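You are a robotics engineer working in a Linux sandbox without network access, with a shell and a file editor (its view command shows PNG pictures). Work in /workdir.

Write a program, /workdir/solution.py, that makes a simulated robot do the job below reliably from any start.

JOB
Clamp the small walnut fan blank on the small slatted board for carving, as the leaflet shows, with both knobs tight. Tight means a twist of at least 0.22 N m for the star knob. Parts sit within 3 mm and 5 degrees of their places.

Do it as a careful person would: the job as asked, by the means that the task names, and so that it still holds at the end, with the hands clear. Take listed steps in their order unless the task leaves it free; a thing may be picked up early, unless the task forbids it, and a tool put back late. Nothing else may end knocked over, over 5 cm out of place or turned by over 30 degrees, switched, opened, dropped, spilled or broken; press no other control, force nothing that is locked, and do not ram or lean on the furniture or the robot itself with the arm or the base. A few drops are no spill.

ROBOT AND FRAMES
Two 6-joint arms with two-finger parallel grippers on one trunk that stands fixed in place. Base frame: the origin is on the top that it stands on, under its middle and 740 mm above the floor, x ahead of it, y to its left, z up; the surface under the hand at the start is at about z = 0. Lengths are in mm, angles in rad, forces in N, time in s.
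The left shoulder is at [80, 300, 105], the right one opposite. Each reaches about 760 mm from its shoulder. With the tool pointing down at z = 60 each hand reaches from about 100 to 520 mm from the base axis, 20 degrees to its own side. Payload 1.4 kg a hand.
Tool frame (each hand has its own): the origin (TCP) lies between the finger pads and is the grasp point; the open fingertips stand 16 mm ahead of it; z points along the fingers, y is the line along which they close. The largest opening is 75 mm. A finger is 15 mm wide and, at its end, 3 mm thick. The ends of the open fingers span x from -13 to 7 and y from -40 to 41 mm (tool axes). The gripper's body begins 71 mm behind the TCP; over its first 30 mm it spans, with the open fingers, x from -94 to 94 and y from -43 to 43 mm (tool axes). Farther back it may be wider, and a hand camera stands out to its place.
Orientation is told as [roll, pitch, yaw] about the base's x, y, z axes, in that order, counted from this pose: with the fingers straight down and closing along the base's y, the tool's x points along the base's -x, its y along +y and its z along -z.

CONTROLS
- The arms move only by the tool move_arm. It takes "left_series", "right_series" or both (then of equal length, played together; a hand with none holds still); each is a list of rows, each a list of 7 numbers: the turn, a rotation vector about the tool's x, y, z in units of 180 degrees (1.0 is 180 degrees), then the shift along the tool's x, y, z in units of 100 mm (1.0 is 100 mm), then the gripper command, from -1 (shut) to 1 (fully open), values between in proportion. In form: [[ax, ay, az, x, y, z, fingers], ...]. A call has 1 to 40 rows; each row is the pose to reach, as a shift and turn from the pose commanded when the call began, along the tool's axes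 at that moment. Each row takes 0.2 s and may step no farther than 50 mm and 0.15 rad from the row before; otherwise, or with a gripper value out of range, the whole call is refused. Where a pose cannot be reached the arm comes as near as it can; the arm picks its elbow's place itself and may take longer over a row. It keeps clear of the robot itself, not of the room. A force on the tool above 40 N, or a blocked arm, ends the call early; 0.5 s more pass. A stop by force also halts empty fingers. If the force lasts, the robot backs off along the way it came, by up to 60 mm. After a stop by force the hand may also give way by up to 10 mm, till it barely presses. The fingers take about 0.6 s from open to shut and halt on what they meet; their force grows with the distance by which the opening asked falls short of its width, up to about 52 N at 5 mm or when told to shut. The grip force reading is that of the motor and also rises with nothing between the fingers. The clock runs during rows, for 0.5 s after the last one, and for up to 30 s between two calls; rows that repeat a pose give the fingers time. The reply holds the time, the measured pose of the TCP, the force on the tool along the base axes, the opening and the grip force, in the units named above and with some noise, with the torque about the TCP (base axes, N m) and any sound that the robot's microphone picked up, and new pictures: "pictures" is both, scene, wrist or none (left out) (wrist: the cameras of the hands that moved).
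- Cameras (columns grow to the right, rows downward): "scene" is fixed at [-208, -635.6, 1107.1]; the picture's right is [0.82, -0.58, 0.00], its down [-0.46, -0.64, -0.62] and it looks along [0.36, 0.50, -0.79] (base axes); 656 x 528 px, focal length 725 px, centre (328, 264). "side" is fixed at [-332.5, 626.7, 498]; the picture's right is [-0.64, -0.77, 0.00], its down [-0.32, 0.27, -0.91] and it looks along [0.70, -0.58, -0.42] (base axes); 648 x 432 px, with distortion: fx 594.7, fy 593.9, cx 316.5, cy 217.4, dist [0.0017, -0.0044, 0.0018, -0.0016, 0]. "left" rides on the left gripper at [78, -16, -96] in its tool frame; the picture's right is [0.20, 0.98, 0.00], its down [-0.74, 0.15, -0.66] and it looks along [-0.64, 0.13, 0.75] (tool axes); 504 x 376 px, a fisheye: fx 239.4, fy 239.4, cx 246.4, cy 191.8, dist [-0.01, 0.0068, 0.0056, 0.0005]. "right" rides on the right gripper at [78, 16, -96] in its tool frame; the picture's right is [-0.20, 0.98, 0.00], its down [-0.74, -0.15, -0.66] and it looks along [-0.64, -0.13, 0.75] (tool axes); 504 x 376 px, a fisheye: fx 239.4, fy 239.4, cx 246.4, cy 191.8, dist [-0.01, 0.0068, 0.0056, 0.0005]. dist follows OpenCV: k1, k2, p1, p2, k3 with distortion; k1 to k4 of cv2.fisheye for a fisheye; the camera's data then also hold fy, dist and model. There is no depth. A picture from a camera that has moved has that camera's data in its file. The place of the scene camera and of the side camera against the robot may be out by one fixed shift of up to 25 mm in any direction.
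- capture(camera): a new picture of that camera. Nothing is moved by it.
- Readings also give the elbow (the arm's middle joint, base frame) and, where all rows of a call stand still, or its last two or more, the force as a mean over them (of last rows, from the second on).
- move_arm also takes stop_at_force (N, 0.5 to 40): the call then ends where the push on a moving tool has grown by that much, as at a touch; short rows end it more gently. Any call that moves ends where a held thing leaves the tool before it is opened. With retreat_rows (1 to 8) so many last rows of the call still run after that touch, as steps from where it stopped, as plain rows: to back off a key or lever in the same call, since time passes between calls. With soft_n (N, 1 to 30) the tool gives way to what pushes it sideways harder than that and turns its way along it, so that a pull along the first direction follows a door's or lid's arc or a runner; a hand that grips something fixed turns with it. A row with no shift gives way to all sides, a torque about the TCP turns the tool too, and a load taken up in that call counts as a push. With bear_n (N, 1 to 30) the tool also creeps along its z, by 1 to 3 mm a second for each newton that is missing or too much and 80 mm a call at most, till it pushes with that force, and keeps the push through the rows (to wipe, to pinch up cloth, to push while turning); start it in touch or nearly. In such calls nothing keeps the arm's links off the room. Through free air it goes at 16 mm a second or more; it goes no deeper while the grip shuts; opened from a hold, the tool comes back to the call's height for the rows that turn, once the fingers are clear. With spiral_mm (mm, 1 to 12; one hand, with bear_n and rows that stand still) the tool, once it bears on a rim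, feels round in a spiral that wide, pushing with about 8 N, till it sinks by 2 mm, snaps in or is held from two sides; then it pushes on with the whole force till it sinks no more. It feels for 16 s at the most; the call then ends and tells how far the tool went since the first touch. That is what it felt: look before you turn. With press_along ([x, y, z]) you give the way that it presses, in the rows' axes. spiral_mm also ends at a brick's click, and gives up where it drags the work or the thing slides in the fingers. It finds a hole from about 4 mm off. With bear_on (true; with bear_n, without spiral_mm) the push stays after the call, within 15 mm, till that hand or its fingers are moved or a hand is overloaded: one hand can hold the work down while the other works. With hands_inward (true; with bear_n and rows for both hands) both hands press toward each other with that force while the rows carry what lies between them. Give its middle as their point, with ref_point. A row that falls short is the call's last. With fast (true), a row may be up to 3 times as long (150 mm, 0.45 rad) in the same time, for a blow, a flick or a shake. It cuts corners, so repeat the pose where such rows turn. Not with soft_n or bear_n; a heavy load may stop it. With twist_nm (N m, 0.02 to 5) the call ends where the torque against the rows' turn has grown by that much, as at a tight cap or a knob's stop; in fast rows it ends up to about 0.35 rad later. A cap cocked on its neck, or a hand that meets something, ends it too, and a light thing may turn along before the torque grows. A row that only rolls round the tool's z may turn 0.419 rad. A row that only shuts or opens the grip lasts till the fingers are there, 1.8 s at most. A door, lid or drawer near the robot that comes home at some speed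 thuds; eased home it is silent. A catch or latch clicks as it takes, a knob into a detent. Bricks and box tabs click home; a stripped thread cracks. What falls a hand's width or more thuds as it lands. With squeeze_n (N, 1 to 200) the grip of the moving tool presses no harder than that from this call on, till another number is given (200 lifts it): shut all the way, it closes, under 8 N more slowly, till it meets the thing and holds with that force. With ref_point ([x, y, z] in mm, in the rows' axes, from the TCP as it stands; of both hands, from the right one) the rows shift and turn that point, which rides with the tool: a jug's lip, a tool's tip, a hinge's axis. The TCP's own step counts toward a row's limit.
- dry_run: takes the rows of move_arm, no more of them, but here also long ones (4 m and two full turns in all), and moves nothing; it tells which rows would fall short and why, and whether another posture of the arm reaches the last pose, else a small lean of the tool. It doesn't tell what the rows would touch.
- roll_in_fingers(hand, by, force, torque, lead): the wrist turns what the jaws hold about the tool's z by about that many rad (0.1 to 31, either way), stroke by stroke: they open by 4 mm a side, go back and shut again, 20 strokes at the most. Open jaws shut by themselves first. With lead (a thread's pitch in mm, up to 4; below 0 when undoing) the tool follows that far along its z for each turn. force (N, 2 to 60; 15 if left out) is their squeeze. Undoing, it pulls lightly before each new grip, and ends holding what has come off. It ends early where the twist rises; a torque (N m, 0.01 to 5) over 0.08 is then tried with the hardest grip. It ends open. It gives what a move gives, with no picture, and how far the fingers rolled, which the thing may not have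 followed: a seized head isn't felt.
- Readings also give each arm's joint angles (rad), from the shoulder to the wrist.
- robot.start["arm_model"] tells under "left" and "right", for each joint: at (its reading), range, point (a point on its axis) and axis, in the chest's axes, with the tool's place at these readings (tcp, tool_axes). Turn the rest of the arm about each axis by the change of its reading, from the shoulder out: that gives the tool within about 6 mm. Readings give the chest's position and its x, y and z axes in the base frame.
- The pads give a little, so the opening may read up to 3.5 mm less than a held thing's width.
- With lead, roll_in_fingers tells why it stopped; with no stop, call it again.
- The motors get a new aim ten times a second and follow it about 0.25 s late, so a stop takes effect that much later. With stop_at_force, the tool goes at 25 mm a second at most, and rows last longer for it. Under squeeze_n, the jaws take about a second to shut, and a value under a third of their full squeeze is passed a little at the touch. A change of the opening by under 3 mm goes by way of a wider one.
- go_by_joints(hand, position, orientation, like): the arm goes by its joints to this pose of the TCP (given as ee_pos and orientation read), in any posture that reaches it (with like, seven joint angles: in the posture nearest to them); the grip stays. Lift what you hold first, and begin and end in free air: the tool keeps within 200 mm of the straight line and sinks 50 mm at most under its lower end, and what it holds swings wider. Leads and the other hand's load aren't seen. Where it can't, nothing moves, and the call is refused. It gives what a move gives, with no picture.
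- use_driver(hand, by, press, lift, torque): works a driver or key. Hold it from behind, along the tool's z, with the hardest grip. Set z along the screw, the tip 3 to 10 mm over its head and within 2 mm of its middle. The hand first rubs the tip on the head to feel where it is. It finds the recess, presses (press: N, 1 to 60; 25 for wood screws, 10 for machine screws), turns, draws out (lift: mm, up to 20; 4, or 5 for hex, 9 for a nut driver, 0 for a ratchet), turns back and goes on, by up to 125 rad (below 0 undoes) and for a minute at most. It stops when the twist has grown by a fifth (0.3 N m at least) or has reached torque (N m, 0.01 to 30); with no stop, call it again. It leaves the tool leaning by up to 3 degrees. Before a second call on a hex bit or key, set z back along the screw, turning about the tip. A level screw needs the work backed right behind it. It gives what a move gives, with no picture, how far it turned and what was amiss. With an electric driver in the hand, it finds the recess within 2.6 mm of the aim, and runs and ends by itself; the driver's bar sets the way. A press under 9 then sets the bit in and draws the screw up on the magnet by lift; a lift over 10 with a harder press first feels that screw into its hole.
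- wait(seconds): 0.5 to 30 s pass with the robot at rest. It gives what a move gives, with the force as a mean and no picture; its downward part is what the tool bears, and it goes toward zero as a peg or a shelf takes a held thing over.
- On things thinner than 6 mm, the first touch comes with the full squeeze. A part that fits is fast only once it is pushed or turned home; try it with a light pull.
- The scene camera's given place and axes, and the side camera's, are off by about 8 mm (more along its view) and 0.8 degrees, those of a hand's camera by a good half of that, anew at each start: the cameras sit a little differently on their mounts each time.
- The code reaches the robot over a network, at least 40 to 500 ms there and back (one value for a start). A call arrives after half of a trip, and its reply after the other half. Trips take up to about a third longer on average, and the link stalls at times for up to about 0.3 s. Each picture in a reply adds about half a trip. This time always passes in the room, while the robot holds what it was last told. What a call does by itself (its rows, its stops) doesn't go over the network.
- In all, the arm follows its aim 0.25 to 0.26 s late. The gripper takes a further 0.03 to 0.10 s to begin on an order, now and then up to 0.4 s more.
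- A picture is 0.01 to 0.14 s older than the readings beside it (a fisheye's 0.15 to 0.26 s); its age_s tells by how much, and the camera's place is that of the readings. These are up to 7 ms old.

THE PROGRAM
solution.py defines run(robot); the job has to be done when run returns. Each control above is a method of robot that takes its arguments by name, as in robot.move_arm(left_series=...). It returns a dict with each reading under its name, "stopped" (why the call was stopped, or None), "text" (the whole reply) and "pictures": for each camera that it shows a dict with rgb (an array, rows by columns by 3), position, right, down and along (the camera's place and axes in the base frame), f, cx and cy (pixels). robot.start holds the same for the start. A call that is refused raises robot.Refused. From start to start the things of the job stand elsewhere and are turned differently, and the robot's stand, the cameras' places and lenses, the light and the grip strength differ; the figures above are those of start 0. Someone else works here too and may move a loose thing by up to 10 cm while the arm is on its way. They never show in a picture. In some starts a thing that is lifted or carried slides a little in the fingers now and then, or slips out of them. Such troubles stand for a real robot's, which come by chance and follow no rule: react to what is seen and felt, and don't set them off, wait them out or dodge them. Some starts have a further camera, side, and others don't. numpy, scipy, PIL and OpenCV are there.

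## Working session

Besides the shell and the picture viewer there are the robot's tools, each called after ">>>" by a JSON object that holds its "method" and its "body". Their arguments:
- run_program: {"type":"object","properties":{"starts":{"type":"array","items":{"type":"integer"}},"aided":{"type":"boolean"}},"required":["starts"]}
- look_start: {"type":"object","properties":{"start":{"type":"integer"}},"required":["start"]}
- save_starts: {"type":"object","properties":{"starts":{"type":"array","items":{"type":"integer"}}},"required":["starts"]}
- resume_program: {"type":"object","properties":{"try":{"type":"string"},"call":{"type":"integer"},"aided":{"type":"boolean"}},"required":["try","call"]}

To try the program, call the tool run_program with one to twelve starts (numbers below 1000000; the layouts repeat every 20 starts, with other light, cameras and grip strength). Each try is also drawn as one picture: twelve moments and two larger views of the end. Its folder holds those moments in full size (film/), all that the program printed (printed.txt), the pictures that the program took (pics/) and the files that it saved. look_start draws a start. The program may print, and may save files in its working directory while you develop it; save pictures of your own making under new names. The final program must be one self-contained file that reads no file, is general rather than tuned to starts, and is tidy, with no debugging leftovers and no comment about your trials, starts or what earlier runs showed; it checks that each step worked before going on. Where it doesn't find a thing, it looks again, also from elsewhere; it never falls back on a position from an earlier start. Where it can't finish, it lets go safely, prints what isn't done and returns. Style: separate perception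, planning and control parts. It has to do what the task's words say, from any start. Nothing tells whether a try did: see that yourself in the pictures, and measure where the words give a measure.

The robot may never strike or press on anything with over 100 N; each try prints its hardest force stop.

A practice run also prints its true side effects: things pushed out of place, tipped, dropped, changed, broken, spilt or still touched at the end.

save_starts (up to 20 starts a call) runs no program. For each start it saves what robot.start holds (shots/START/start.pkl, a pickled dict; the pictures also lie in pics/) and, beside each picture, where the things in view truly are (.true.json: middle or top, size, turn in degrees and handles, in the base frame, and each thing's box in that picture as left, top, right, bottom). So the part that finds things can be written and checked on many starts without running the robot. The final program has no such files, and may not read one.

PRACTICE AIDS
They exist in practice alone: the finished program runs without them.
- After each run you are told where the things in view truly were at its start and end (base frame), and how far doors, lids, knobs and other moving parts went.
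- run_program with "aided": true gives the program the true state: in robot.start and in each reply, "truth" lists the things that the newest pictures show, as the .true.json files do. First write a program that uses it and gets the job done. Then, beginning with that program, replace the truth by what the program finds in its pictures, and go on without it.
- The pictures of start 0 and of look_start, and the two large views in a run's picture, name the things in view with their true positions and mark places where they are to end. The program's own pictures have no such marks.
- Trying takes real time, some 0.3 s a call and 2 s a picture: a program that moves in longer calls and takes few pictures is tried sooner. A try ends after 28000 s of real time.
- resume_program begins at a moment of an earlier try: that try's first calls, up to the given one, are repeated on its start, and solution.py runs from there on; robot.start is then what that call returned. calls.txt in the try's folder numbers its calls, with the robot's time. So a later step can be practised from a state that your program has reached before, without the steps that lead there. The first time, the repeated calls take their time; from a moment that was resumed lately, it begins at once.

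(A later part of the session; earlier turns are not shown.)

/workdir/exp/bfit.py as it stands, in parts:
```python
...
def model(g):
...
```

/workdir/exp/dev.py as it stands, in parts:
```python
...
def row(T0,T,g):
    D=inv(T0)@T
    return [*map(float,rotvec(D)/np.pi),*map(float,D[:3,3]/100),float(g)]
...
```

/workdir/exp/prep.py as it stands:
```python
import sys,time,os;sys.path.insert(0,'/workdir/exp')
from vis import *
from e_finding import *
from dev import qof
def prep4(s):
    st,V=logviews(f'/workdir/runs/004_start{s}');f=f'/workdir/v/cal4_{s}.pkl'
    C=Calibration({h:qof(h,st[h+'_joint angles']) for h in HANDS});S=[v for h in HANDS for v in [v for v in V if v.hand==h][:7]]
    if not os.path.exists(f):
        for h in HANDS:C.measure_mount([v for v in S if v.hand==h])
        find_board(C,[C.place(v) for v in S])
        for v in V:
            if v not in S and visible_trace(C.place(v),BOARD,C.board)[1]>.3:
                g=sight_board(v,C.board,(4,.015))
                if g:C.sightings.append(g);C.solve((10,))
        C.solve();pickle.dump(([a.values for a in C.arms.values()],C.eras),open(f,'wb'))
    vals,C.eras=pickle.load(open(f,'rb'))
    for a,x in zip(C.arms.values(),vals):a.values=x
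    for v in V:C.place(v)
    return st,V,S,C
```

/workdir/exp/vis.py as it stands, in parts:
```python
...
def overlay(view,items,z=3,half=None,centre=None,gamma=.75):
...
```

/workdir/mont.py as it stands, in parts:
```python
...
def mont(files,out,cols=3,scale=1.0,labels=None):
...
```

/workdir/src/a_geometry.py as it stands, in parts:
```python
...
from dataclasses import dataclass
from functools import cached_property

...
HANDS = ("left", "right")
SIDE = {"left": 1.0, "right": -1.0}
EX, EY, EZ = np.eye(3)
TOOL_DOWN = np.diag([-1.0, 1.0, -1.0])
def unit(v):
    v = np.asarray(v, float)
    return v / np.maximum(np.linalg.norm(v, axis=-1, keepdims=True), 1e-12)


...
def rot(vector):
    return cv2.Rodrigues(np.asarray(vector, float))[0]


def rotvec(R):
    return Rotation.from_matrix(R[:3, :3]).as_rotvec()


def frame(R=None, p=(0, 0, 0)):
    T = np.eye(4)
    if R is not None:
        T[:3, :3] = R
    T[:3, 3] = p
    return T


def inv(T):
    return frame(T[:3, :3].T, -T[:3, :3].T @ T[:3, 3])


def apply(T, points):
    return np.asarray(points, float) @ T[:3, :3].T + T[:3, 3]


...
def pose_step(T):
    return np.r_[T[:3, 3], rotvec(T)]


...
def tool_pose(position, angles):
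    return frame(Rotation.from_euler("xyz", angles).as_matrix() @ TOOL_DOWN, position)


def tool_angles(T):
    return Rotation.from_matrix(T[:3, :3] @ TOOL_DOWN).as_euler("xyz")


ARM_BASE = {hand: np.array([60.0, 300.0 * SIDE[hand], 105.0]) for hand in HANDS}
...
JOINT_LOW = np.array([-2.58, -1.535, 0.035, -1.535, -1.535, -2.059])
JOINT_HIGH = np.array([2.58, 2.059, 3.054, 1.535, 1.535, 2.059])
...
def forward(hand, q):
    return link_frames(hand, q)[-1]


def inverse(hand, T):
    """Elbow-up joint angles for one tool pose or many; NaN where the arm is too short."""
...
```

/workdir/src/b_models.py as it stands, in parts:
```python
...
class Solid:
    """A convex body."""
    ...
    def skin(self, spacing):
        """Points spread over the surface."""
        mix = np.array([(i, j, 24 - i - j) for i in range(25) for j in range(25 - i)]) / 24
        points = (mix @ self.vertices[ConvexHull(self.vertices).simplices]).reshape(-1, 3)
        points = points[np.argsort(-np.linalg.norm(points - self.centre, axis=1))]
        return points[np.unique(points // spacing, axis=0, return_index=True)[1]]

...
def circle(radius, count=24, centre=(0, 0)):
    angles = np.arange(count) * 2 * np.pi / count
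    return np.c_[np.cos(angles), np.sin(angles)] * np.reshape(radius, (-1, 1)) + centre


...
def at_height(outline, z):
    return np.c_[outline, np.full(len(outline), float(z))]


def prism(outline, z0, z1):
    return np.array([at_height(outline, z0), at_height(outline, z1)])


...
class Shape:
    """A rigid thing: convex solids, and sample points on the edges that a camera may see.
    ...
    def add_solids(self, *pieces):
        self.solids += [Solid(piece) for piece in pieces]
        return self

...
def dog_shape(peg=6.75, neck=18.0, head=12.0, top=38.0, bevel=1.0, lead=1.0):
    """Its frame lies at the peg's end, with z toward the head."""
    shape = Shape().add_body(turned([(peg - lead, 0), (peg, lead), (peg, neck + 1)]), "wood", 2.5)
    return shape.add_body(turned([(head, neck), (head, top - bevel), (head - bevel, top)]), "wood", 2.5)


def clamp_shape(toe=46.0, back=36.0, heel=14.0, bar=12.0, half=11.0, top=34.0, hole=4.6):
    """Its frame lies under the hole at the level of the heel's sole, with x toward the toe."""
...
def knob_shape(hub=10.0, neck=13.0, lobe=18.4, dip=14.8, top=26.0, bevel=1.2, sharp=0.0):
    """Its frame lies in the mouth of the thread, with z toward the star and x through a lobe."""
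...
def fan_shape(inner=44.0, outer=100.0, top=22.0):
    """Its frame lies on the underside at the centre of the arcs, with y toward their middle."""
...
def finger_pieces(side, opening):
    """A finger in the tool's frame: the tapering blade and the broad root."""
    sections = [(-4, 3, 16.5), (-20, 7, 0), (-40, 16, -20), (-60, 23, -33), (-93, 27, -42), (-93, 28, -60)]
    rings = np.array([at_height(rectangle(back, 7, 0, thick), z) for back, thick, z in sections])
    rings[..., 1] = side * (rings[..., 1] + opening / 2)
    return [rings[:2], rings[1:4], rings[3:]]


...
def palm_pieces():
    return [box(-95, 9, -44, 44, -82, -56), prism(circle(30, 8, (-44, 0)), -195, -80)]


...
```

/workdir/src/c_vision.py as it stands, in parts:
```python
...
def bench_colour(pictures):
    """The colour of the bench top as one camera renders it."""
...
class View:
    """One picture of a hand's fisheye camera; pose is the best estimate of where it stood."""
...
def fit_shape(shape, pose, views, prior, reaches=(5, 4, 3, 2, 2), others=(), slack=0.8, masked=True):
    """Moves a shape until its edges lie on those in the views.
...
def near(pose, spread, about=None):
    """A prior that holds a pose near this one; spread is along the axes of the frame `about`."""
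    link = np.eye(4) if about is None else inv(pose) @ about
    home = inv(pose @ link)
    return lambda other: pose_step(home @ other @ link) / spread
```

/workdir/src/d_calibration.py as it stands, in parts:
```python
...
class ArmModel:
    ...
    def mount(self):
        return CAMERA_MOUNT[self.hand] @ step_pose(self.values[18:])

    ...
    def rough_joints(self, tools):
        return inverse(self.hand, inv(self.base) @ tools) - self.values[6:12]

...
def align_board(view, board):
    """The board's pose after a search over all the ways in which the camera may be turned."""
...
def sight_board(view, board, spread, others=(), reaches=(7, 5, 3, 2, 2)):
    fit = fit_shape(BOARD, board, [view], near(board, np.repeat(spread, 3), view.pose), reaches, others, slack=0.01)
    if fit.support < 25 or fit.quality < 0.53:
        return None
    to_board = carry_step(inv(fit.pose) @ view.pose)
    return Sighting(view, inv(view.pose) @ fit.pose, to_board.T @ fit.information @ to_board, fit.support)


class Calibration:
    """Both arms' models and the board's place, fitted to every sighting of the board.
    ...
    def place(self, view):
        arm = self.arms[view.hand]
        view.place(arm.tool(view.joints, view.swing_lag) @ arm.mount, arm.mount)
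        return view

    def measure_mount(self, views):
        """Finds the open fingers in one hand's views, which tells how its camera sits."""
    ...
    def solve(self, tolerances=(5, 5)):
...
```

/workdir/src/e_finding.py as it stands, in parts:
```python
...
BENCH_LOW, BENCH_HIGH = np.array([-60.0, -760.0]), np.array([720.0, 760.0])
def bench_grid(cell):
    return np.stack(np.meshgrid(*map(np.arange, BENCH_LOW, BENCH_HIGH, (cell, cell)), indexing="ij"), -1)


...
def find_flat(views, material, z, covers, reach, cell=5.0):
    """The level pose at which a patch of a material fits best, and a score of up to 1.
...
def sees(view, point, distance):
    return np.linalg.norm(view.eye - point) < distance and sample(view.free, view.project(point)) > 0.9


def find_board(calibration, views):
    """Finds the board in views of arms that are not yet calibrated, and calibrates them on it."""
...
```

View /workdir/v/a.png

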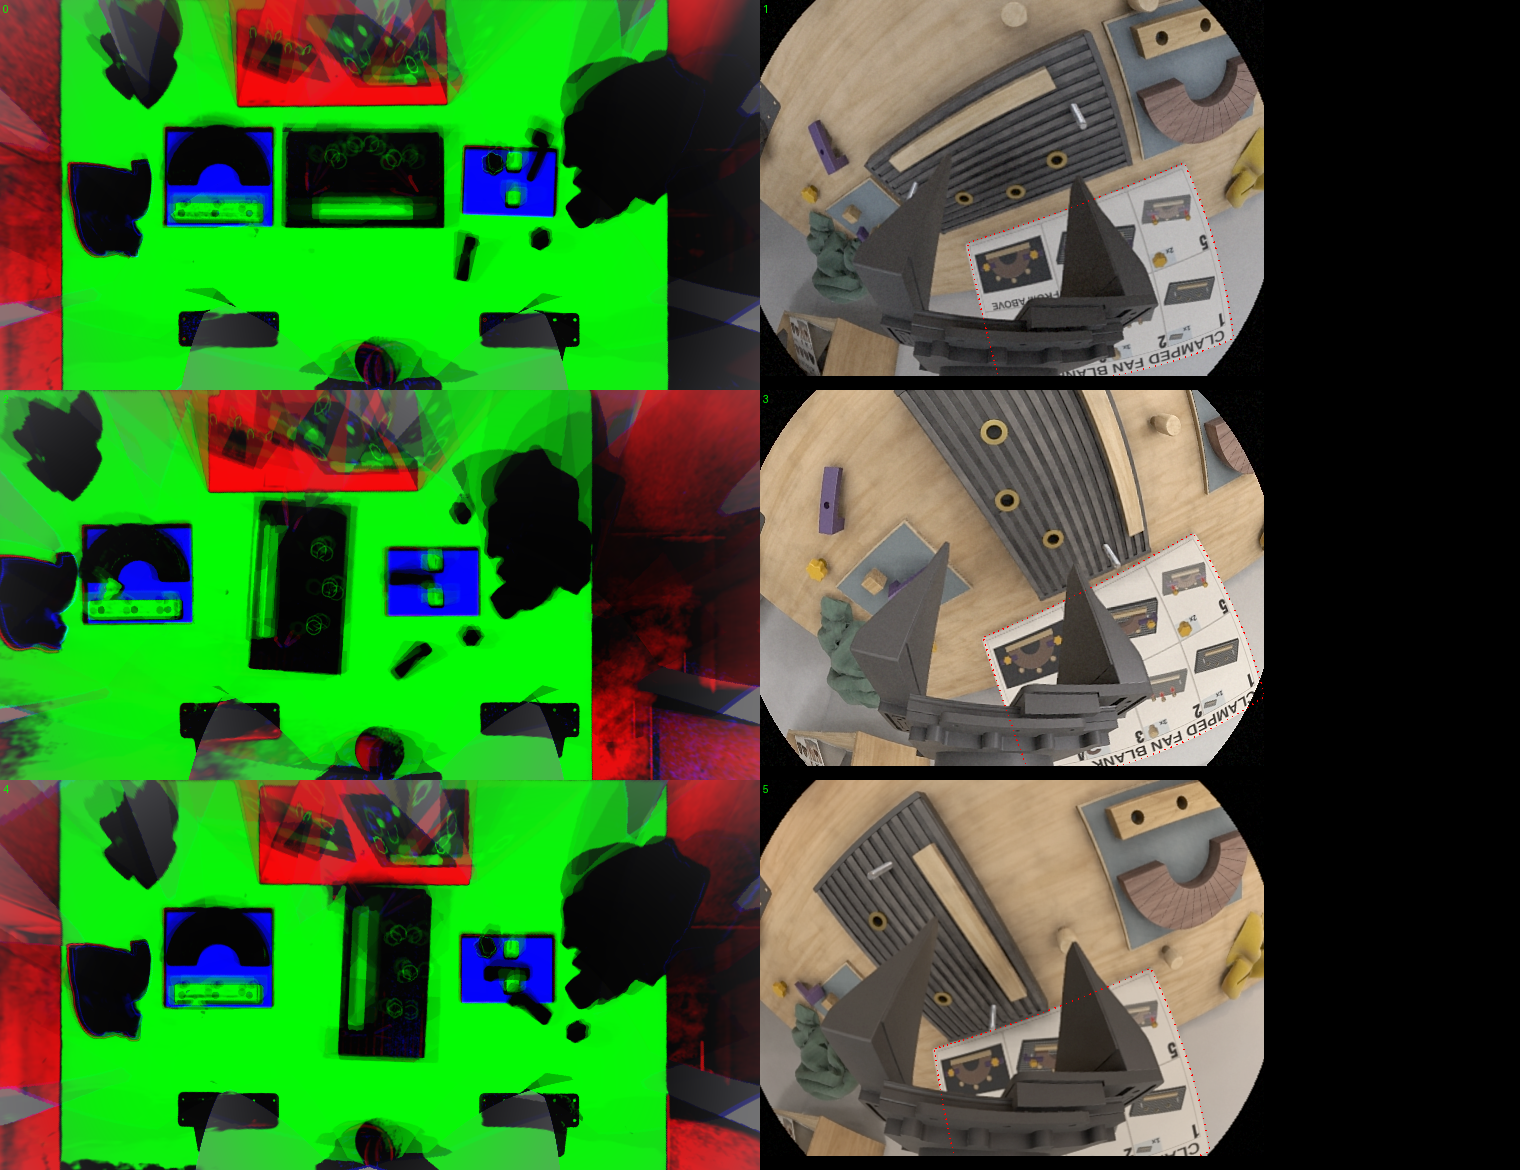

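```bash
cd /workdir && export OMP_NUM_THREADS=1 OPENBLAS_NUM_THREADS=1 && cat >> src/e_finding.py <<'E'


def views_of(views, point, distance):
    return [view for view in views if np.linalg.norm(view.eye - point) < distance]


def find_leaflet(views, others):
    rough, score = find_flat(views, "paper", 0, lambda x, y: (abs(x) < 215) & (y > 0) & (y < 60), 225)
    if score < 0.3:
        return []
    fit = fit_shape(LEAFLET, rough, views_of(views, rough[:3, 3], 500), near(rough, [20, 20, 0.1, 0.005, 0.001, 0.05]),
                    (12, 8, 5, 3, 2), others)
    return [(LEAFLET, fit.pose)]
E
cat > src/f_routes.py <<'E'
from e_finding import *

# =============================================================================
# Planning: free room, routes through it and places to look from
# =============================================================================

ROBOT_STANDS = Shape().add_solids(prism(circle(55, 12, (-5, 0)), 0, 400),
                                  *[box(20, 100, y - 105, y + 105, 0, 25) for y in (-300, 300)],
                                  *[prism(circle(50, 12, ARM_BASE[hand][:2]), 0, 110) for hand in HANDS])


class Terrain:
    """A height map of all that stands on the bench."""

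    CELL = 2.0
    GRID = bench_grid(CELL)

    def __init__(self, things=(), heights=0.0):
        self.heights = np.full(self.GRID.shape[:2], heights, np.float32)
        self._widened = {}
        for shape, pose in things:
            for solid in shape.solids:
                self._add(solid, pose)

    def _cells(self, points):
        cells = np.rint((points[..., :2] - BENCH_LOW) / self.CELL).astype(int)
        return np.clip(cells[..., 0], 0, len(self.GRID) - 1), np.clip(cells[..., 1], 0, self.GRID.shape[1] - 1)

    def _add(self, solid, pose):
        area = tuple(slice(cells.min(), cells.max() + 1) for cells in self._cells(apply(pose, solid.vertices)))
        planes = solid.planes @ inv(pose)
        slope = np.where(np.abs(planes[:, 2]) < 1e-6, 1e-6, planes[:, 2])
        levels = -(self.GRID[area] @ planes[:, :2].T + planes[:, 3]) / slope
        top, bottom = levels[..., slope > 0].min(-1), levels[..., slope < 0].max(-1)
        self.heights[area] = np.maximum(self.heights[area], np.where(top >= bottom, top, 0))

    def height(self, points, margin=0):
        """The greatest height within a sideways margin of each point."""
        if margin not in self._widened:
            span = np.arange(-int(margin / self.CELL), int(margin / self.CELL) + 1) * self.CELL
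            disc = np.hypot(span, span[:, None]) <= margin + self.CELL / 4
            self._widened[margin] = cv2.dilate(self.heights, disc.astype(np.uint8))
        return self._widened[margin][self._cells(np.asarray(points))]

    def headroom(self, poses, points, margins):
        """For each margin and pose, the least height of the points above what is beneath them."""
        placed = np.float32(points) @ np.float32(poses[:, :3, :3]).transpose(0, 2, 1) + np.float32(poses[:, None, :3, 3])
        return np.array([(placed[..., 2] - self.height(placed, margin)).min(1) for margin in margins])


@cache
def gripper_points(hand, opening):
    camera = Solid(box(-14, 14, -16, 16, -25, 5))
    blades, roots = ([finger_pieces(side, opening)[k] for side in (1, -1) for k in ks] for ks in ((0,), (1, 2)))
    return np.vstack([Solid(piece).skin(5) for piece in blades] + [Solid(piece).skin(12) for piece in roots]
                     + [Solid(piece).skin(22) for piece in palm_pieces()] + [apply(CAMERA_MOUNT[hand], camera.skin(12))])


def joint_room(q):
    """How far joint angles are from their limits and from a stretched elbow; negative if unreachable."""
    room = np.minimum(q - JOINT_LOW - [0, 0, 0.4, 0, 0, 0], JOINT_HIGH - q).min(-1)
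    return np.nan_to_num(room, nan=-1.0)


def eased(count):
    """Fractions of a move, one a row, that start and end gently."""
    speeds = np.minimum(np.minimum(np.arange(1, count + 1), np.arange(count, 0, -1)), 3)
    return np.cumsum(speeds) / speeds.sum()


def plan_route(arm, start, goal, terrain, points):
    """Joint angles from start to goal, with the arm raised on the way as far as needed; else None."""
    ends = np.array([start, goal])
    for lift in np.arange(0, 1.3, 0.1):
        raised = ends - [0, 1, 0, 0, 0, 0] * np.minimum(lift, ends[:, 1:2] + 0.9).clip(0)
        raised[:, 2] -= (lift - (ends - raised)[:, 1]) * 0.7
        corners = np.array([start, *raised, goal])
        lengths = np.r_[0, np.cumsum(np.linalg.norm(np.diff(corners, axis=0), axis=1) + 1e-6)]
        marks = np.linspace(0, lengths[-1], int(lengths[-1] / 0.04) + 2)
        route = np.array([np.interp(marks, lengths, angles) for angles in corners.T]).T
        tools = np.array([arm.tool(q) for q in route])
        close, wide = terrain.headroom(tools, points, (4, 24))
        travelled = np.minimum(marks, marks[::-1])
        if np.all(close > np.minimum(min(close[0], close[-1]) - 2 + 100 * travelled, 20)) and np.all(wide[travelled > 0.3] > 15):
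            return route
    return None


def hand_attitudes(tilts, turns=24, leans=8):
    """Tool rotations at every heading, upright and leaning each way."""
    axes = at_height(circle(1, leans), 0)
    tips = [np.eye(3)] + [rot(axis * tilt) for axis in axes for tilt in tilts]
    return np.array([rot(EZ * yaw) @ tip @ TOOL_DOWN for yaw in np.arange(turns) * 2 * np.pi / turns for tip in tips])


def plan_viewpoints(arm, terrain, target, distances, count, known=()):
    """Joint angles from which the hand's camera sees a target, as unlike the known ones as may be."""
    turns = hand_attitudes((0.25, 0.5, 0.75))
    sight = unit(arm.mount[:3, 2] + 0.8 * EZ)
    tools = np.array([frame(R, target - R @ (arm.mount[:3, 3] + distance * sight)) for R in turns for distance in distances])
    joints = arm.rough_joints(tools)
    good = (joint_room(joints) > 0.05) & (tools[:, 2, :3] @ sight < -0.65)
    tools, joints = tools[good], joints[good]
    good = terrain.headroom(tools, gripper_points(arm.hand, FULL_OPENING), (24,))[0] > 20
    tools, joints = tools[good], joints[good]
    remoteness = np.linalg.norm(tools[:, :3] @ arm.mount[:, 3] - target, axis=1) / min(distances)
    chosen = []
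    while len(joints) and len(chosen) < count:
        novelty = np.min([np.linalg.norm((joints - q) * [2, 2, 2, 1, 1, 0.5], axis=1) for q in [*known, *chosen]]
                         or [-tools[:, 2, :3] @ sight], axis=0)
        chosen.append(joints[np.argmax(novelty / remoteness ** 2)])
    return chosen
E
cat > src/h_control.py <<'E'
from f_routes import *

# =============================================================================
# Control: moving one arm
# =============================================================================


class Mishap(Exception):
    """A step did not go as planned; it may be tried again after a new look."""


def read_joints(reply, hand):
    return inverse(hand, tool_pose(reply[f"{hand}_ee_pos"], reply[f"{hand}_orientation"]))


def between(start, end, fractions):
    turn, shift = rotvec(end @ inv(start)), (end - start)[:3, 3]
    return [frame(rot(turn * k) @ start[:3, :3], start[:3, 3] + shift * k) for k in fractions]


class Arm:
    """Drives one arm. aim is the pose last commanded, in the terms of the readings."""

    def __init__(self, robot, model):
        self.robot, self.model, self.hand = robot, model, model.hand
        self.reply, self.joints, self.swing_lag = robot.start, read_joints(robot.start, model.hand), 0.0
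        self.aim, self.aim_known = forward(self.hand, self.joints), False
        self.asked_opening = self.opening

    @property
    def tool(self):
        return self.model.tool(self.joints, self.swing_lag)

    @property
    def opening(self):
        return self.reply[f"{self.hand}_gripper_width"]

    def note(self, reply, aim_kept=True):
        joints = read_joints(reply, self.hand)
        self.swing_lag = np.clip(self.swing_lag + (joints[0] - self.joints[0]) / 0.002, -1, 1)
        self.reply, self.joints = reply, joints
        if reply["stopped"] or not aim_kept:
            self.aim, self.aim_known = forward(self.hand, joints), False
        return reply["stopped"]

    def aim_for(self, tool):
        joints = self.model.joints(tool)
        if joint_room(joints) < -0.06:
            raise Mishap(f"the {self.hand} arm does not reach")
        return forward(self.hand, joints)

    def resettle(self, aim):
        """A short move in free air to an absolute aim, after which the aim is known again."""
        if self.note(self.robot.go_by_joints(hand=self.hand, position=aim[:3, 3].tolist(),
                                             orientation=tool_angles(aim).tolist())):
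            raise Mishap(self.reply["stopped"])
        self.aim, self.aim_known = aim, True

    def play(self, aims, openings=None, may_stop=False, **options):
        """Runs one row for each aim, and tells whether the call was stopped."""
        openings = np.broadcast_to(self.asked_opening if openings is None else openings, len(aims))
        for first in range(0, len(aims), 40):
            rows, origin = [], inv(self.aim)
            for self.aim, self.asked_opening in zip(aims[first:first + 40], openings[first:]):
                step = pose_step(origin @ self.aim)
                grip = np.clip(2 * self.asked_opening / FULL_OPENING - 1, -1, 1)
                rows.append(np.r_[step[3:] / np.pi, step[:3] / 100, grip].tolist())
            if self.note(self.robot.move_arm(**{f"{self.hand}_series": rows}, **options), "bear_n" not in options):
                if may_stop:
                    return True
                raise Mishap(self.reply["stopped"])
        return False

    def glide(self, aim, pace=20.0, **options):
        """A straight move to an aim, at no more than pace mm a row."""
        step = pose_step(inv(self.aim) @ aim)
        rows = max(np.linalg.norm(step[:3]) / pace, np.linalg.norm(step[3:]) / 0.1)
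        return self.play(between(self.aim, aim, eased(int(rows + min(rows, 2)) + 1)), **options)

    def move_to(self, tool, pace=20.0, **options):
        return self.glide(self.aim_for(tool), pace, **options)

    def follow(self, route, opening=None):
        """Moves along joint angles."""
        if not self.aim_known:
            self.resettle(forward(self.hand, route[0]))
        poses = [forward(self.hand, q) for q in route]
        steps = np.array([pose_step(inv(a) @ b) for a, b in zip(poses, poses[1:])])
        effort = np.max([np.linalg.norm(steps[:, :3], axis=1) / 40, np.linalg.norm(steps[:, 3:], axis=1) / 0.13,
                         np.abs(np.diff(route, axis=0)).max(1) / 0.15], axis=0)
        marks = np.r_[0, np.cumsum(effort + 1e-9)]
        joints = np.array([np.interp(eased(int(marks[-1]) + 3) * marks[-1], marks, angles) for angles in np.transpose(route)])
        self.play([forward(self.hand, q) for q in joints.T], opening)

    def set_opening(self, opening, squeeze=200):
        self.play([self.aim], opening, may_stop=True, squeeze_n=squeeze)

    def photograph(self, bench):
        return View(self.hand, self.robot.capture(camera=self.hand)["pictures"][self.hand], self.opening, bench,
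                    self.swing_lag)
E
sed -i 's/^from functools import cached_property/from functools import cache, cached_property/' src/a_geometry.py
cat > src/i_survey.py <<'E'
from h_control import *

# =============================================================================
# The job: looking round
# =============================================================================

# Joint angles of the left arm; the right arm mirrors them.
SURVEY = np.array([[0.5, 0.25, 1.23, 1.5, 0, 0], [-0.1, 0.3, 1.3, 1.5, 0, 0], [-0.7, 0.3, 1.33, 1.5, 0, 0],
                   [-1.0, 0.1, 1.55, 1.5, 0, 0], [-0.7, -0.3, 1.92, 1.5, 0, 0], [0.1, -0.3, 1.92, 1.5, 0, 0],
                   [0.9, -0.3, 1.92, 1.5, 0, 0]])
PARK = np.array([0.4, -0.3, 1.5, 1.4, 0, 0])


def mirrored(joints, hand):
    return joints * np.array([SIDE[hand], 1, 1, 1, SIDE[hand], SIDE[hand]])


class Workshop:
    """The robot, and what it has found out about the bench."""

    def __init__(self, robot):
        self.calibration = Calibration({hand: read_joints(robot.start, hand) for hand in HANDS})
        self.arms = {hand: Arm(robot, self.calibration.arms[hand]) for hand in HANDS}
        self.bench_colours = dict.fromkeys(HANDS)
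        self.fixtures = [(ROBOT_STANDS, np.eye(4))]

    @property
    def board(self):
        return self.calibration.board

    def look(self, arm):
        return self.calibration.place(arm.photograph(self.bench_colours[arm.hand]))

    def travel(self, arm, goal, terrain, opening=None):
        start = inverse(arm.hand, arm.aim)
        route = plan_route(arm.model, start, goal, terrain, gripper_points(arm.hand, FULL_OPENING))
        if route is None:
            raise Mishap(f"no free way for the {arm.hand} arm")
        arm.follow(route, opening)

    def sweep(self, arm):
        views = []
        for joints in mirrored(SURVEY, arm.hand):
            arm.follow(np.linspace(inverse(arm.hand, arm.aim), joints, 12), FULL_OPENING)
            views.append(self.look(arm))
        arm.follow(np.linspace(inverse(arm.hand, arm.aim), mirrored(PARK, arm.hand), 12))
        return views

    def calibrate(self):
        views = []
        for arm in self.arms.values():
            arm.follow(np.linspace(arm.joints - [0, 0.12, 0, 0.05, 0, 0], mirrored(PARK, arm.hand), 12), FULL_OPENING)
        for hand, arm in self.arms.items():
            own = self.sweep(arm)
            self.bench_colours[hand] = bench_colour([view.picture for view in own])
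            for view in own:
                view.bench = self.bench_colours[hand]
            self.calibration.measure_mount(own)
            views += own
        if not find_board(self.calibration, [self.calibration.place(view) for view in views]):
            raise Mishap("the slatted board is not in sight")
        leaflet = find_leaflet([self.calibration.place(view) for view in views], [(BOARD, self.board)])
        terrain = Terrain(self.fixtures + leaflet, np.where(np.linalg.norm(Terrain.GRID - self.board[:2, 3], axis=-1) < 220, 80, 150))
        for hand, arm in self.arms.items():
            known = [s.view.joints for s in self.calibration.sightings if s.view.hand == hand]
            for joints in sorted(plan_viewpoints(arm.model, terrain, apply(self.board, EZ * BOARD_TOP), (240, 290, 340, 400), 5, known), key=lambda q: q[5]):
                self.travel(arm, joints, terrain)
                views.append(self.look(arm))
                if sighting := sight_board(views[-1], align_board(views[-1], self.board), (10, 0.04)):
                    self.calibration.sightings.append(sighting)
                    self.calibration.solve((30, 10))
            self.travel(arm, mirrored(PARK, hand), terrain)
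        self.calibration.solve()
        return [self.calibration.place(view) for view in views]
E
cat > exp/fake.py <<'E'
import sys;sys.path[:0]=['/workdir/src','/workdir/exp']
from prep import *
from i_survey import *
E
cat > t2.py <<'E'
import sys;sys.path.insert(0,'exp')
from fake import *
print(len(gripper_points('left',75.)))
for s in (0,12,18):
    st,V,S,C=prep4(s);t=time.time()
    L=find_leaflet(S,[(BOARD,C.board)])
    T=Terrain([(ROBOT_STANDS,np.eye(4))]+L,np.where(np.linalg.norm(Terrain.GRID - C.board[:2, 3], axis=-1) < 220, 80, 150));print(time.time()-t)
    for h in HANDS:
        a=C.arms[h];q0=mirrored(PARK,h)
        for q in sorted(plan_viewpoints(a,T,apply(C.board,EZ*BOARD_TOP),(240,290,340,400),5,[]),key=lambda q:q[5])+[q0]:
            r=plan_route(a,q0,q,T,gripper_points(h,75.));q0=q
            print(h,q,a.tool(q)[:3,3],r is not None and (len(r),r[:,1].min().round(2)),round(time.time()-t,1))
E
python3 t2.py
```

```text
495
1.0592021942138672
left [-0.46 -0.1   2.06  0.84  0.26 -1.85] [314.11  73.31 134.11] (67, np.float64(-0.5)) 1.3
left [-0.3   0.35  1.54  1.31  0.49 -1.64] [360.25  79.62 136.25] (24, np.float64(-0.1)) 1.3
left [-1.15  0.49  1.33  1.44 -0.5   1.44] [307.42   2.7  136.09] (90, np.float64(0.25)) 1.4
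left [-0.5   0.13  1.71  1.12  0.43  1.78] [358.48  94.7  128.98] (40, np.float64(0.03)) 1.4
left [-0.94 -0.14  2.09  0.81 -0.2   1.96] [307.53  61.06 135.79] (31, np.float64(-0.24)) 1.4
left [ 0.4 -0.3  1.5  1.4  0.   0. ] [273.3  396.79 281.81] (70, np.float64(-0.4)) 1.5
right [ 1.09  0.    1.95  0.76  0.25 -1.83] [306.28  -6.98 132.37] (69, np.float64(-0.4)) 1.6
right [ 1.24  0.46  1.38  1.28  0.49 -1.64] [300.11  39.19 134.44] (25, np.float64(0.0)) 1.7
right [ 0.62  0.59  1.04  1.44 -0.25  1.17] [350.94   6.74 143.24] (81, np.float64(0.36)) 1.7
right [ 0.55  0.1   1.84  0.84 -0.35  1.68] [331.32 -19.62 134.34] (32, np.float64(0.1)) 1.7
right [1.05 0.24 1.57 1.08 0.42 1.79] [285.92  37.53 127.67] (31, np.float64(0.0)) 1.7
right [-0.4 -0.3  1.5  1.4 -0.  -0. ] [ 273.61 -390.75  273.56] (62, np.float64(-0.3)) 1.8
0.7726445198059082
left [ 0.11  0.05  1.88  1.39  0.52 -1.99] [332.49 210.69 134.88] (55, np.float64(-0.3)) 0.9
left [-0.6   0.11  1.63  1.48 -0.17 -1.97] [301.53 123.76 139.99] (27, np.float64(0.05)) 0.9
left [-0.01 -0.58  2.35  0.98  0.39 -1.7 ] [268.59 194.21 134.13] (37, np.float64(-0.58)) 0.9
left [-0.34  0.08  1.66  1.44  0.31  1.71] [333.11 196.97 140.03] (91, np.float64(-0.58)) 0.9
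left [-1.08 -0.32  2.21  1.13 -0.41  1.77] [264.53 149.57 136.22] (33, np.float64(-0.32)) 0.9
left [ 0.4 -0.3  1.5  1.4  0.   0. ] [271.04 393.73 270.89] (63, np.float64(-0.32)) 1.0
right [ 1.26  0.3   1.59  0.75  0.22 -1.89] [282.88 115.92 130.97] (73, np.float64(-0.4)) 1.1
right [ 1.4   0.81  0.78  1.41  0.49 -1.73] [265.14 158.58 133.3 ] (32, np.float64(0.3)) 1.1
right [ 0.78  0.94  0.53  1.48 -0.48  1.11] [331.81 116.02 132.69] (83, np.float64(0.72)) 1.2
right [ 0.8   0.61  1.13  1.09 -0.42  1.42] [319.03 112.36 132.86] (23, np.float64(0.61)) 1.2
right [1.11 0.3  1.55 0.77 0.15 1.9 ] [264.38 129.87 129.22] (32, np.float64(0.2)) 1.3
right [-0.4 -0.3  1.5  1.4 -0.  -0. ] [ 274.65 -386.2   266.87] (71, np.float64(-0.4)) 1.3
0.7290594577789307
left [-1.17  0.13  1.67  1.06 -0.47 -1.92] [252.56 -27.39 128.33] (66, np.float64(-0.3)) 0.9
left [-0.61 -0.07  1.97  0.8   0.29 -1.74] [300.45  30.97 142.52] (33, np.float64(-0.17)) 0.9
left [-0.49  0.42  1.39  1.31  0.47 -1.54] [349.46  24.21 143.97] (26, np.float64(-0.07)) 0.9
left [-1.3   0.54  1.19  1.47 -0.5   1.27] [284.78 -26.06 143.99] (84, np.float64(0.32)) 1.0
left [-1.16 -0.15  2.04  0.76 -0.3   1.76] [288.62  33.6  138.8 ] (37, np.float64(-0.15)) 1.0
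left [ 0.4 -0.3  1.5  1.4  0.   0. ] [276.64 384.34 266.41] (69, np.float64(-0.4)) 1.1
right [ 1.11 -0.16  2.09  0.78  0.26 -1.89] [283.87 -45.79 134.17] (71, np.float64(-0.4)) 1.2
right [ 1.26  0.51  1.29  1.45  0.48 -1.39] [282.59  12.35 136.33] (35, np.float64(-0.16)) 1.3
right [ 0.43  0.52  1.27  1.41 -0.51  0.62] [341.68 -58.8  134.88] (66, np.float64(0.41)) 1.3
right [0.93 0.29 1.41 1.34 0.22 1.91] [288.79   7.94 139.39] (41, np.float64(0.29)) 1.4
right [ 0.61 -0.2   2.12  0.76 -0.21  1.92] [290.28 -50.94 134.48] (31, np.float64(-0.2)) 1.4
right [-0.4 -0.3  1.5  1.4 -0.  -0. ] [ 274.34 -389.01  270.64] (70, np.float64(-0.5)) 1.5
```

```bash
cd /workdir && export OMP_NUM_THREADS=1 OPENBLAS_NUM_THREADS=1 && python3 - <<'E'
s=open('src/i_survey.py').read()
s=s.replace('''[[0.5, 0.25, 1.23, 1.5, 0, 0], [-0.1, 0.3, 1.3, 1.5, 0, 0], [-0.7, 0.3, 1.33, 1.5, 0, 0],
                   [-1.0, 0.1, 1.55, 1.5, 0, 0]''','''[[0.5, 0.2, 1.25, 1.5, 0, 0], [-0.1, 0.24, 1.26, 1.5, 0, 0], [-0.7, 0.27, 1.28, 1.5, 0, 0],
                   [-1.0, 0.1, 1.52, 1.5, 0, 0]''')
open('src/i_survey.py','w').write(s)
E
cat >> exp/prep.py <<'E'
KIND={'pine bench dog':'dog','hold-down clamp':'clamp','star knob':'knob','small walnut fan blank':'fan'}
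def truthposes(t,shape):
    "candidate poses for a truth entry"
    out=[];y=np.radians(t['yaw']);a=np.radians(t['tilt'])
    for ax in ([EY] if a<.03 else [EY,-EY,EX,-EX]+[rot(EZ*k)@EX for k in np.radians([30,60,120,150,210,240,300,330])]):
        R=rot(ax*a);R=rot(EZ*(y-np.arctan2(R[1,0],R[0,0])))@R
        out.append(frame(R,np.array(t['centre'])-R@shape.centre))
    return out
E
cat > t2.py <<'E'
import sys;sys.path.insert(0,'exp')
from prep import *
SH=dict(dog=dog_shape(),clamp=clamp_shape(),knob=knob_shape(),fan=fan_shape());D={k:[] for k in SH};ims={k:[] for k in SH}
for s in (0,5,8,12,13,18):
    st,V,S,C=prep4(s)
    for t in st['truth']:
        k=KIND.get(t['name'])
        if not k:continue
        c=np.array(t['centre']);W=[v for v in V if sees(v,c,300) and any(x['name']==t['name'] and np.abs(x['centre']-c).max()<2 for x in v.truth)]
        W=sorted(W,key=lambda v:np.linalg.norm(v.eye-c))[:5]
        if not W:continue
        f=max((fit_shape(SH[k],T,W,near(T,[3,3,3,.02,.02,.1])) for T in truthposes(t,SH[k])),key=lambda f:f.quality)
        print(s,k,t['tilt'],len(W),'q%.2f'%f.quality,apply(f.pose,SH[k].centre)-c,int(np.linalg.norm(W[0].eye-c)),end=' | ')
        D[k].append((f.pose,W,f.quality))
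        if k!='fan':ims[k].append((np.linalg.norm(W[0].eye-c),overlay(W[0],[(SH[k],f.pose)],*((2,80) if k=='clamp' else (4,40)))))
    print()
for v in {id(v):v for k in D for _,W,_ in D[k] for v in W}.values():
    for a in('image','colour','free','grain'):vars(v).pop(a,None)
pickle.dump(D,open('v/parts.pkl','wb'))
mont([i for k in('dog','clamp','knob') for d,i in sorted(ims[k],key=lambda x:x[0])[:5]],'v/a.png',5)
E
python3 t2.py
```

```text
Traceback (most recent call last):
  File "/workdir/t2.py", line 9, in <module>
    c=np.array(t['centre']);W=[v for v in V if sees(v,c,300) and any(x['name']==t['name'] and np.abs(x['centre']-c).max()<2 for x in v.truth)]
                                               ~~~~^^^^^^^^^
  File "/workdir/src/e_finding.py", line 46, in sees
    return np.linalg.norm(view.eye - point) < distance and sample(view.free, view.project(point)) > 0.9
                                                           ~~~~~~^^^^^^^^^^^^^^^^^^^^^^^^^^^^^^^^
  File "/workdir/src/c_vision.py", line 14, in sample
    return values[:len(flat)].reshape(*np.shape(pixels)[:-1], *image.shape[2:])
           ~~~~~~~~~~~~~~~~~~~~~~~~~~^^^^^^^^^^^^^^^^^^^^^^^^^^^^^^^^^^^^^^^^^^
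TypeError: reshape() takes exactly 1 argument (0 given)
```

View /workdir/v/a.png

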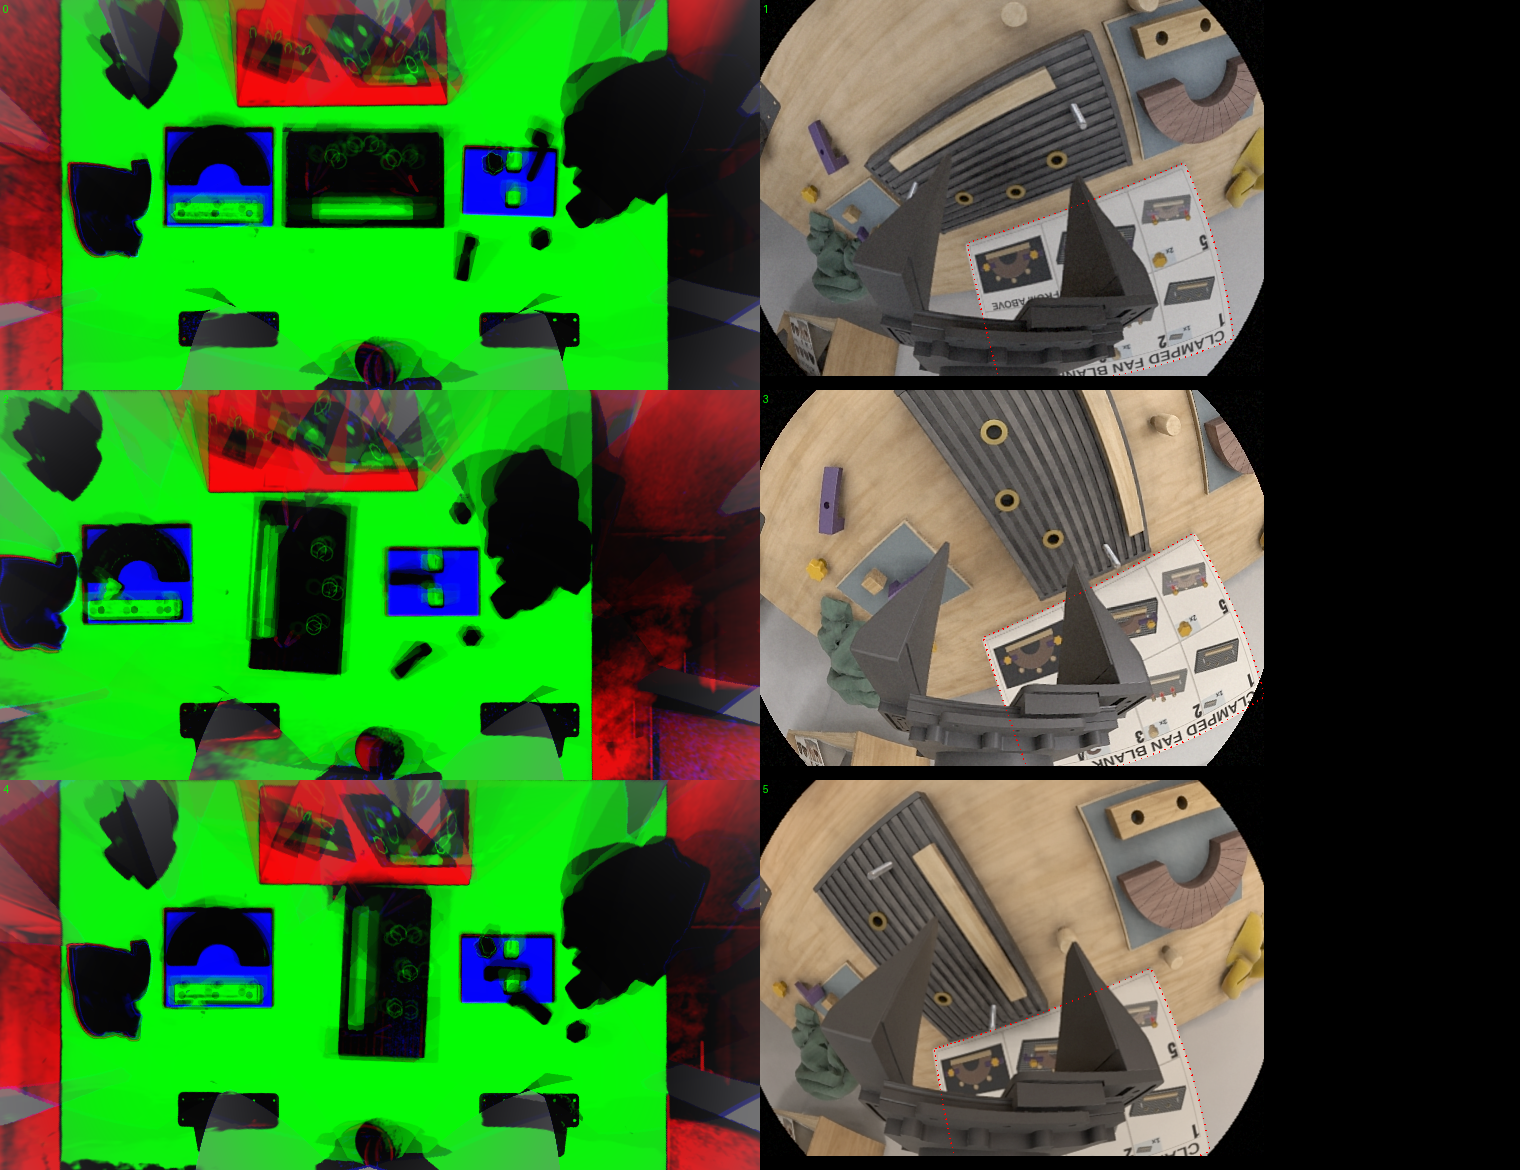

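```bash
cd /workdir && export OMP_NUM_THREADS=1 OPENBLAS_NUM_THREADS=1 && rm v/a.png; sed -i 's/reshape(\*np.shape(pixels)\[:-1\], \*image.shape\[2:\])/reshape(np.shape(pixels)[:-1] + image.shape[2:])/' src/c_vision.py && time python3 t2.py
```

```text
0 fan 0 5 q0.88 [ 1.58  0.57 -0.81] 161 | 0 dog 0 5 q0.76 [ 0.97  0.23 -0.77] 162 | 0 dog 0 5 q0.70 [ 1.54  0.54 -0.56] 158 | 0 dog 0 5 q0.71 [ 0.41 -0.19 -1.33] 150 | 0 clamp 90 5 q0.71 [ 0.23 -2.12 -1.94] 158 | 0 clamp 18 5 q0.70 [-0.19 -0.58 -1.59] 171 | 0 knob 0 5 q0.78 [-0.55 -1.7  -1.22] 167 | 0 knob 0 5 q0.79 [-0.32 -0.74 -0.8 ] 132 | 
5 fan 0 5 q0.87 [ 0.13  0.94 -0.98] 161 | 5 dog 90 5 q0.66 [ 0.08 -0.61 -1.69] 165 | 5 dog 0 5 q0.66 [-0.06 -0.66 -1.68] 133 | 5 dog 0 5 q0.68 [ 0.03 -0.9  -1.01] 177 | 5 clamp 18 5 q0.60 [ 0.05 -1.58 -1.77] 174 | 5 clamp 18 4 q0.69 [ 2.22  0.15 -3.3 ] 211 | 5 knob 180 5 q0.77 [ 0.25 -1.52 -1.84] 168 | 5 knob 0 5 q0.74 [ 0.61 -1.65 -1.47] 161 | 
8 dog 180 5 q0.82 [ 0.36  0.03 -0.32] 155 | 8 dog 0 5 q0.63 [-0.22 -0.49 -0.87] 159 | 8 dog 0 5 q0.66 [ 0.31 -0.81 -1.41] 160 | 8 clamp 18 5 q0.69 [ 0.25 -1.01 -1.31] 170 | 8 clamp 18 5 q0.61 [-1.11  0.19 -0.82] 169 | 8 knob 0 1 q0.83 [ 1.83 -0.47 -2.85] 223 | 8 knob 0 5 q0.81 [-0.3  -0.27 -1.14] 160 | 
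12 fan 0 5 q0.83 [-1.46  0.49 -2.19] 156 | 12 dog 90 5 q0.75 [-1.62  0.24 -2.28] 135 | 12 dog 0 5 q0.72 [-0.69 -0.29 -1.67] 161 | 12 dog 0 5 q0.63 [-1.19 -0.46 -1.71] 144 | 12 clamp 18 5 q0.71 [ 0.52  0.23 -1.94] 166 | 12 clamp 18 5 q0.63 [-0.41 -0.45 -1.6 ] 172 | 12 knob 0 5 q0.83 [ 0.22 -0.92 -1.65] 170 | 12 knob 0 3 q0.83 [ 0.68 -0.21 -1.65] 203 | 
13 fan 0 5 q0.87 [ 0.85  0.35 -0.96] 158 | 13 dog 0 5 q0.63 [ 0.61  0.   -1.19] 159 | 13 dog 0 5 q0.76 [ 0.82 -0.31 -1.03] 155 | 13 dog 0 5 q0.69 [-0.06 -0.22 -1.01] 161 | 13 clamp 0 5 q0.66 [ 1.91 -0.68 -1.45] 143 | 13 clamp 0 5 q0.75 [ 1.82 -0.76 -0.92] 121 | 13 knob 0 5 q0.78 [ 1.   -1.09 -1.32] 150 | 13 knob 0 5 q0.76 [ 1.51 -1.22 -0.94] 141 | 
18 fan 0 5 q0.88 [ 0.17  1.26 -1.01] 154 | 18 dog 0 5 q0.72 [-0.53  1.85 -0.99] 196 | 18 dog 0 3 q0.72 [ 0.42  0.76 -1.31] 191 | 18 dog 0 5 q0.68 [-0.44  0.18 -1.78] 153 | 18 clamp 26 5 q0.66 [-0.42 -0.81 -1.46] 140 | 18 clamp 18 5 q0.73 [-0.98 -0.28 -1.69] 141 | 18 knob 0 5 q0.76 [-0.38 -0.26 -1.42] 162 | 18 knob 0 5 q0.82 [-1.19 -1.24 -1.71] 152 | 
real	0m14.547s
user	0m13.288s
sys	0m1.202s
```

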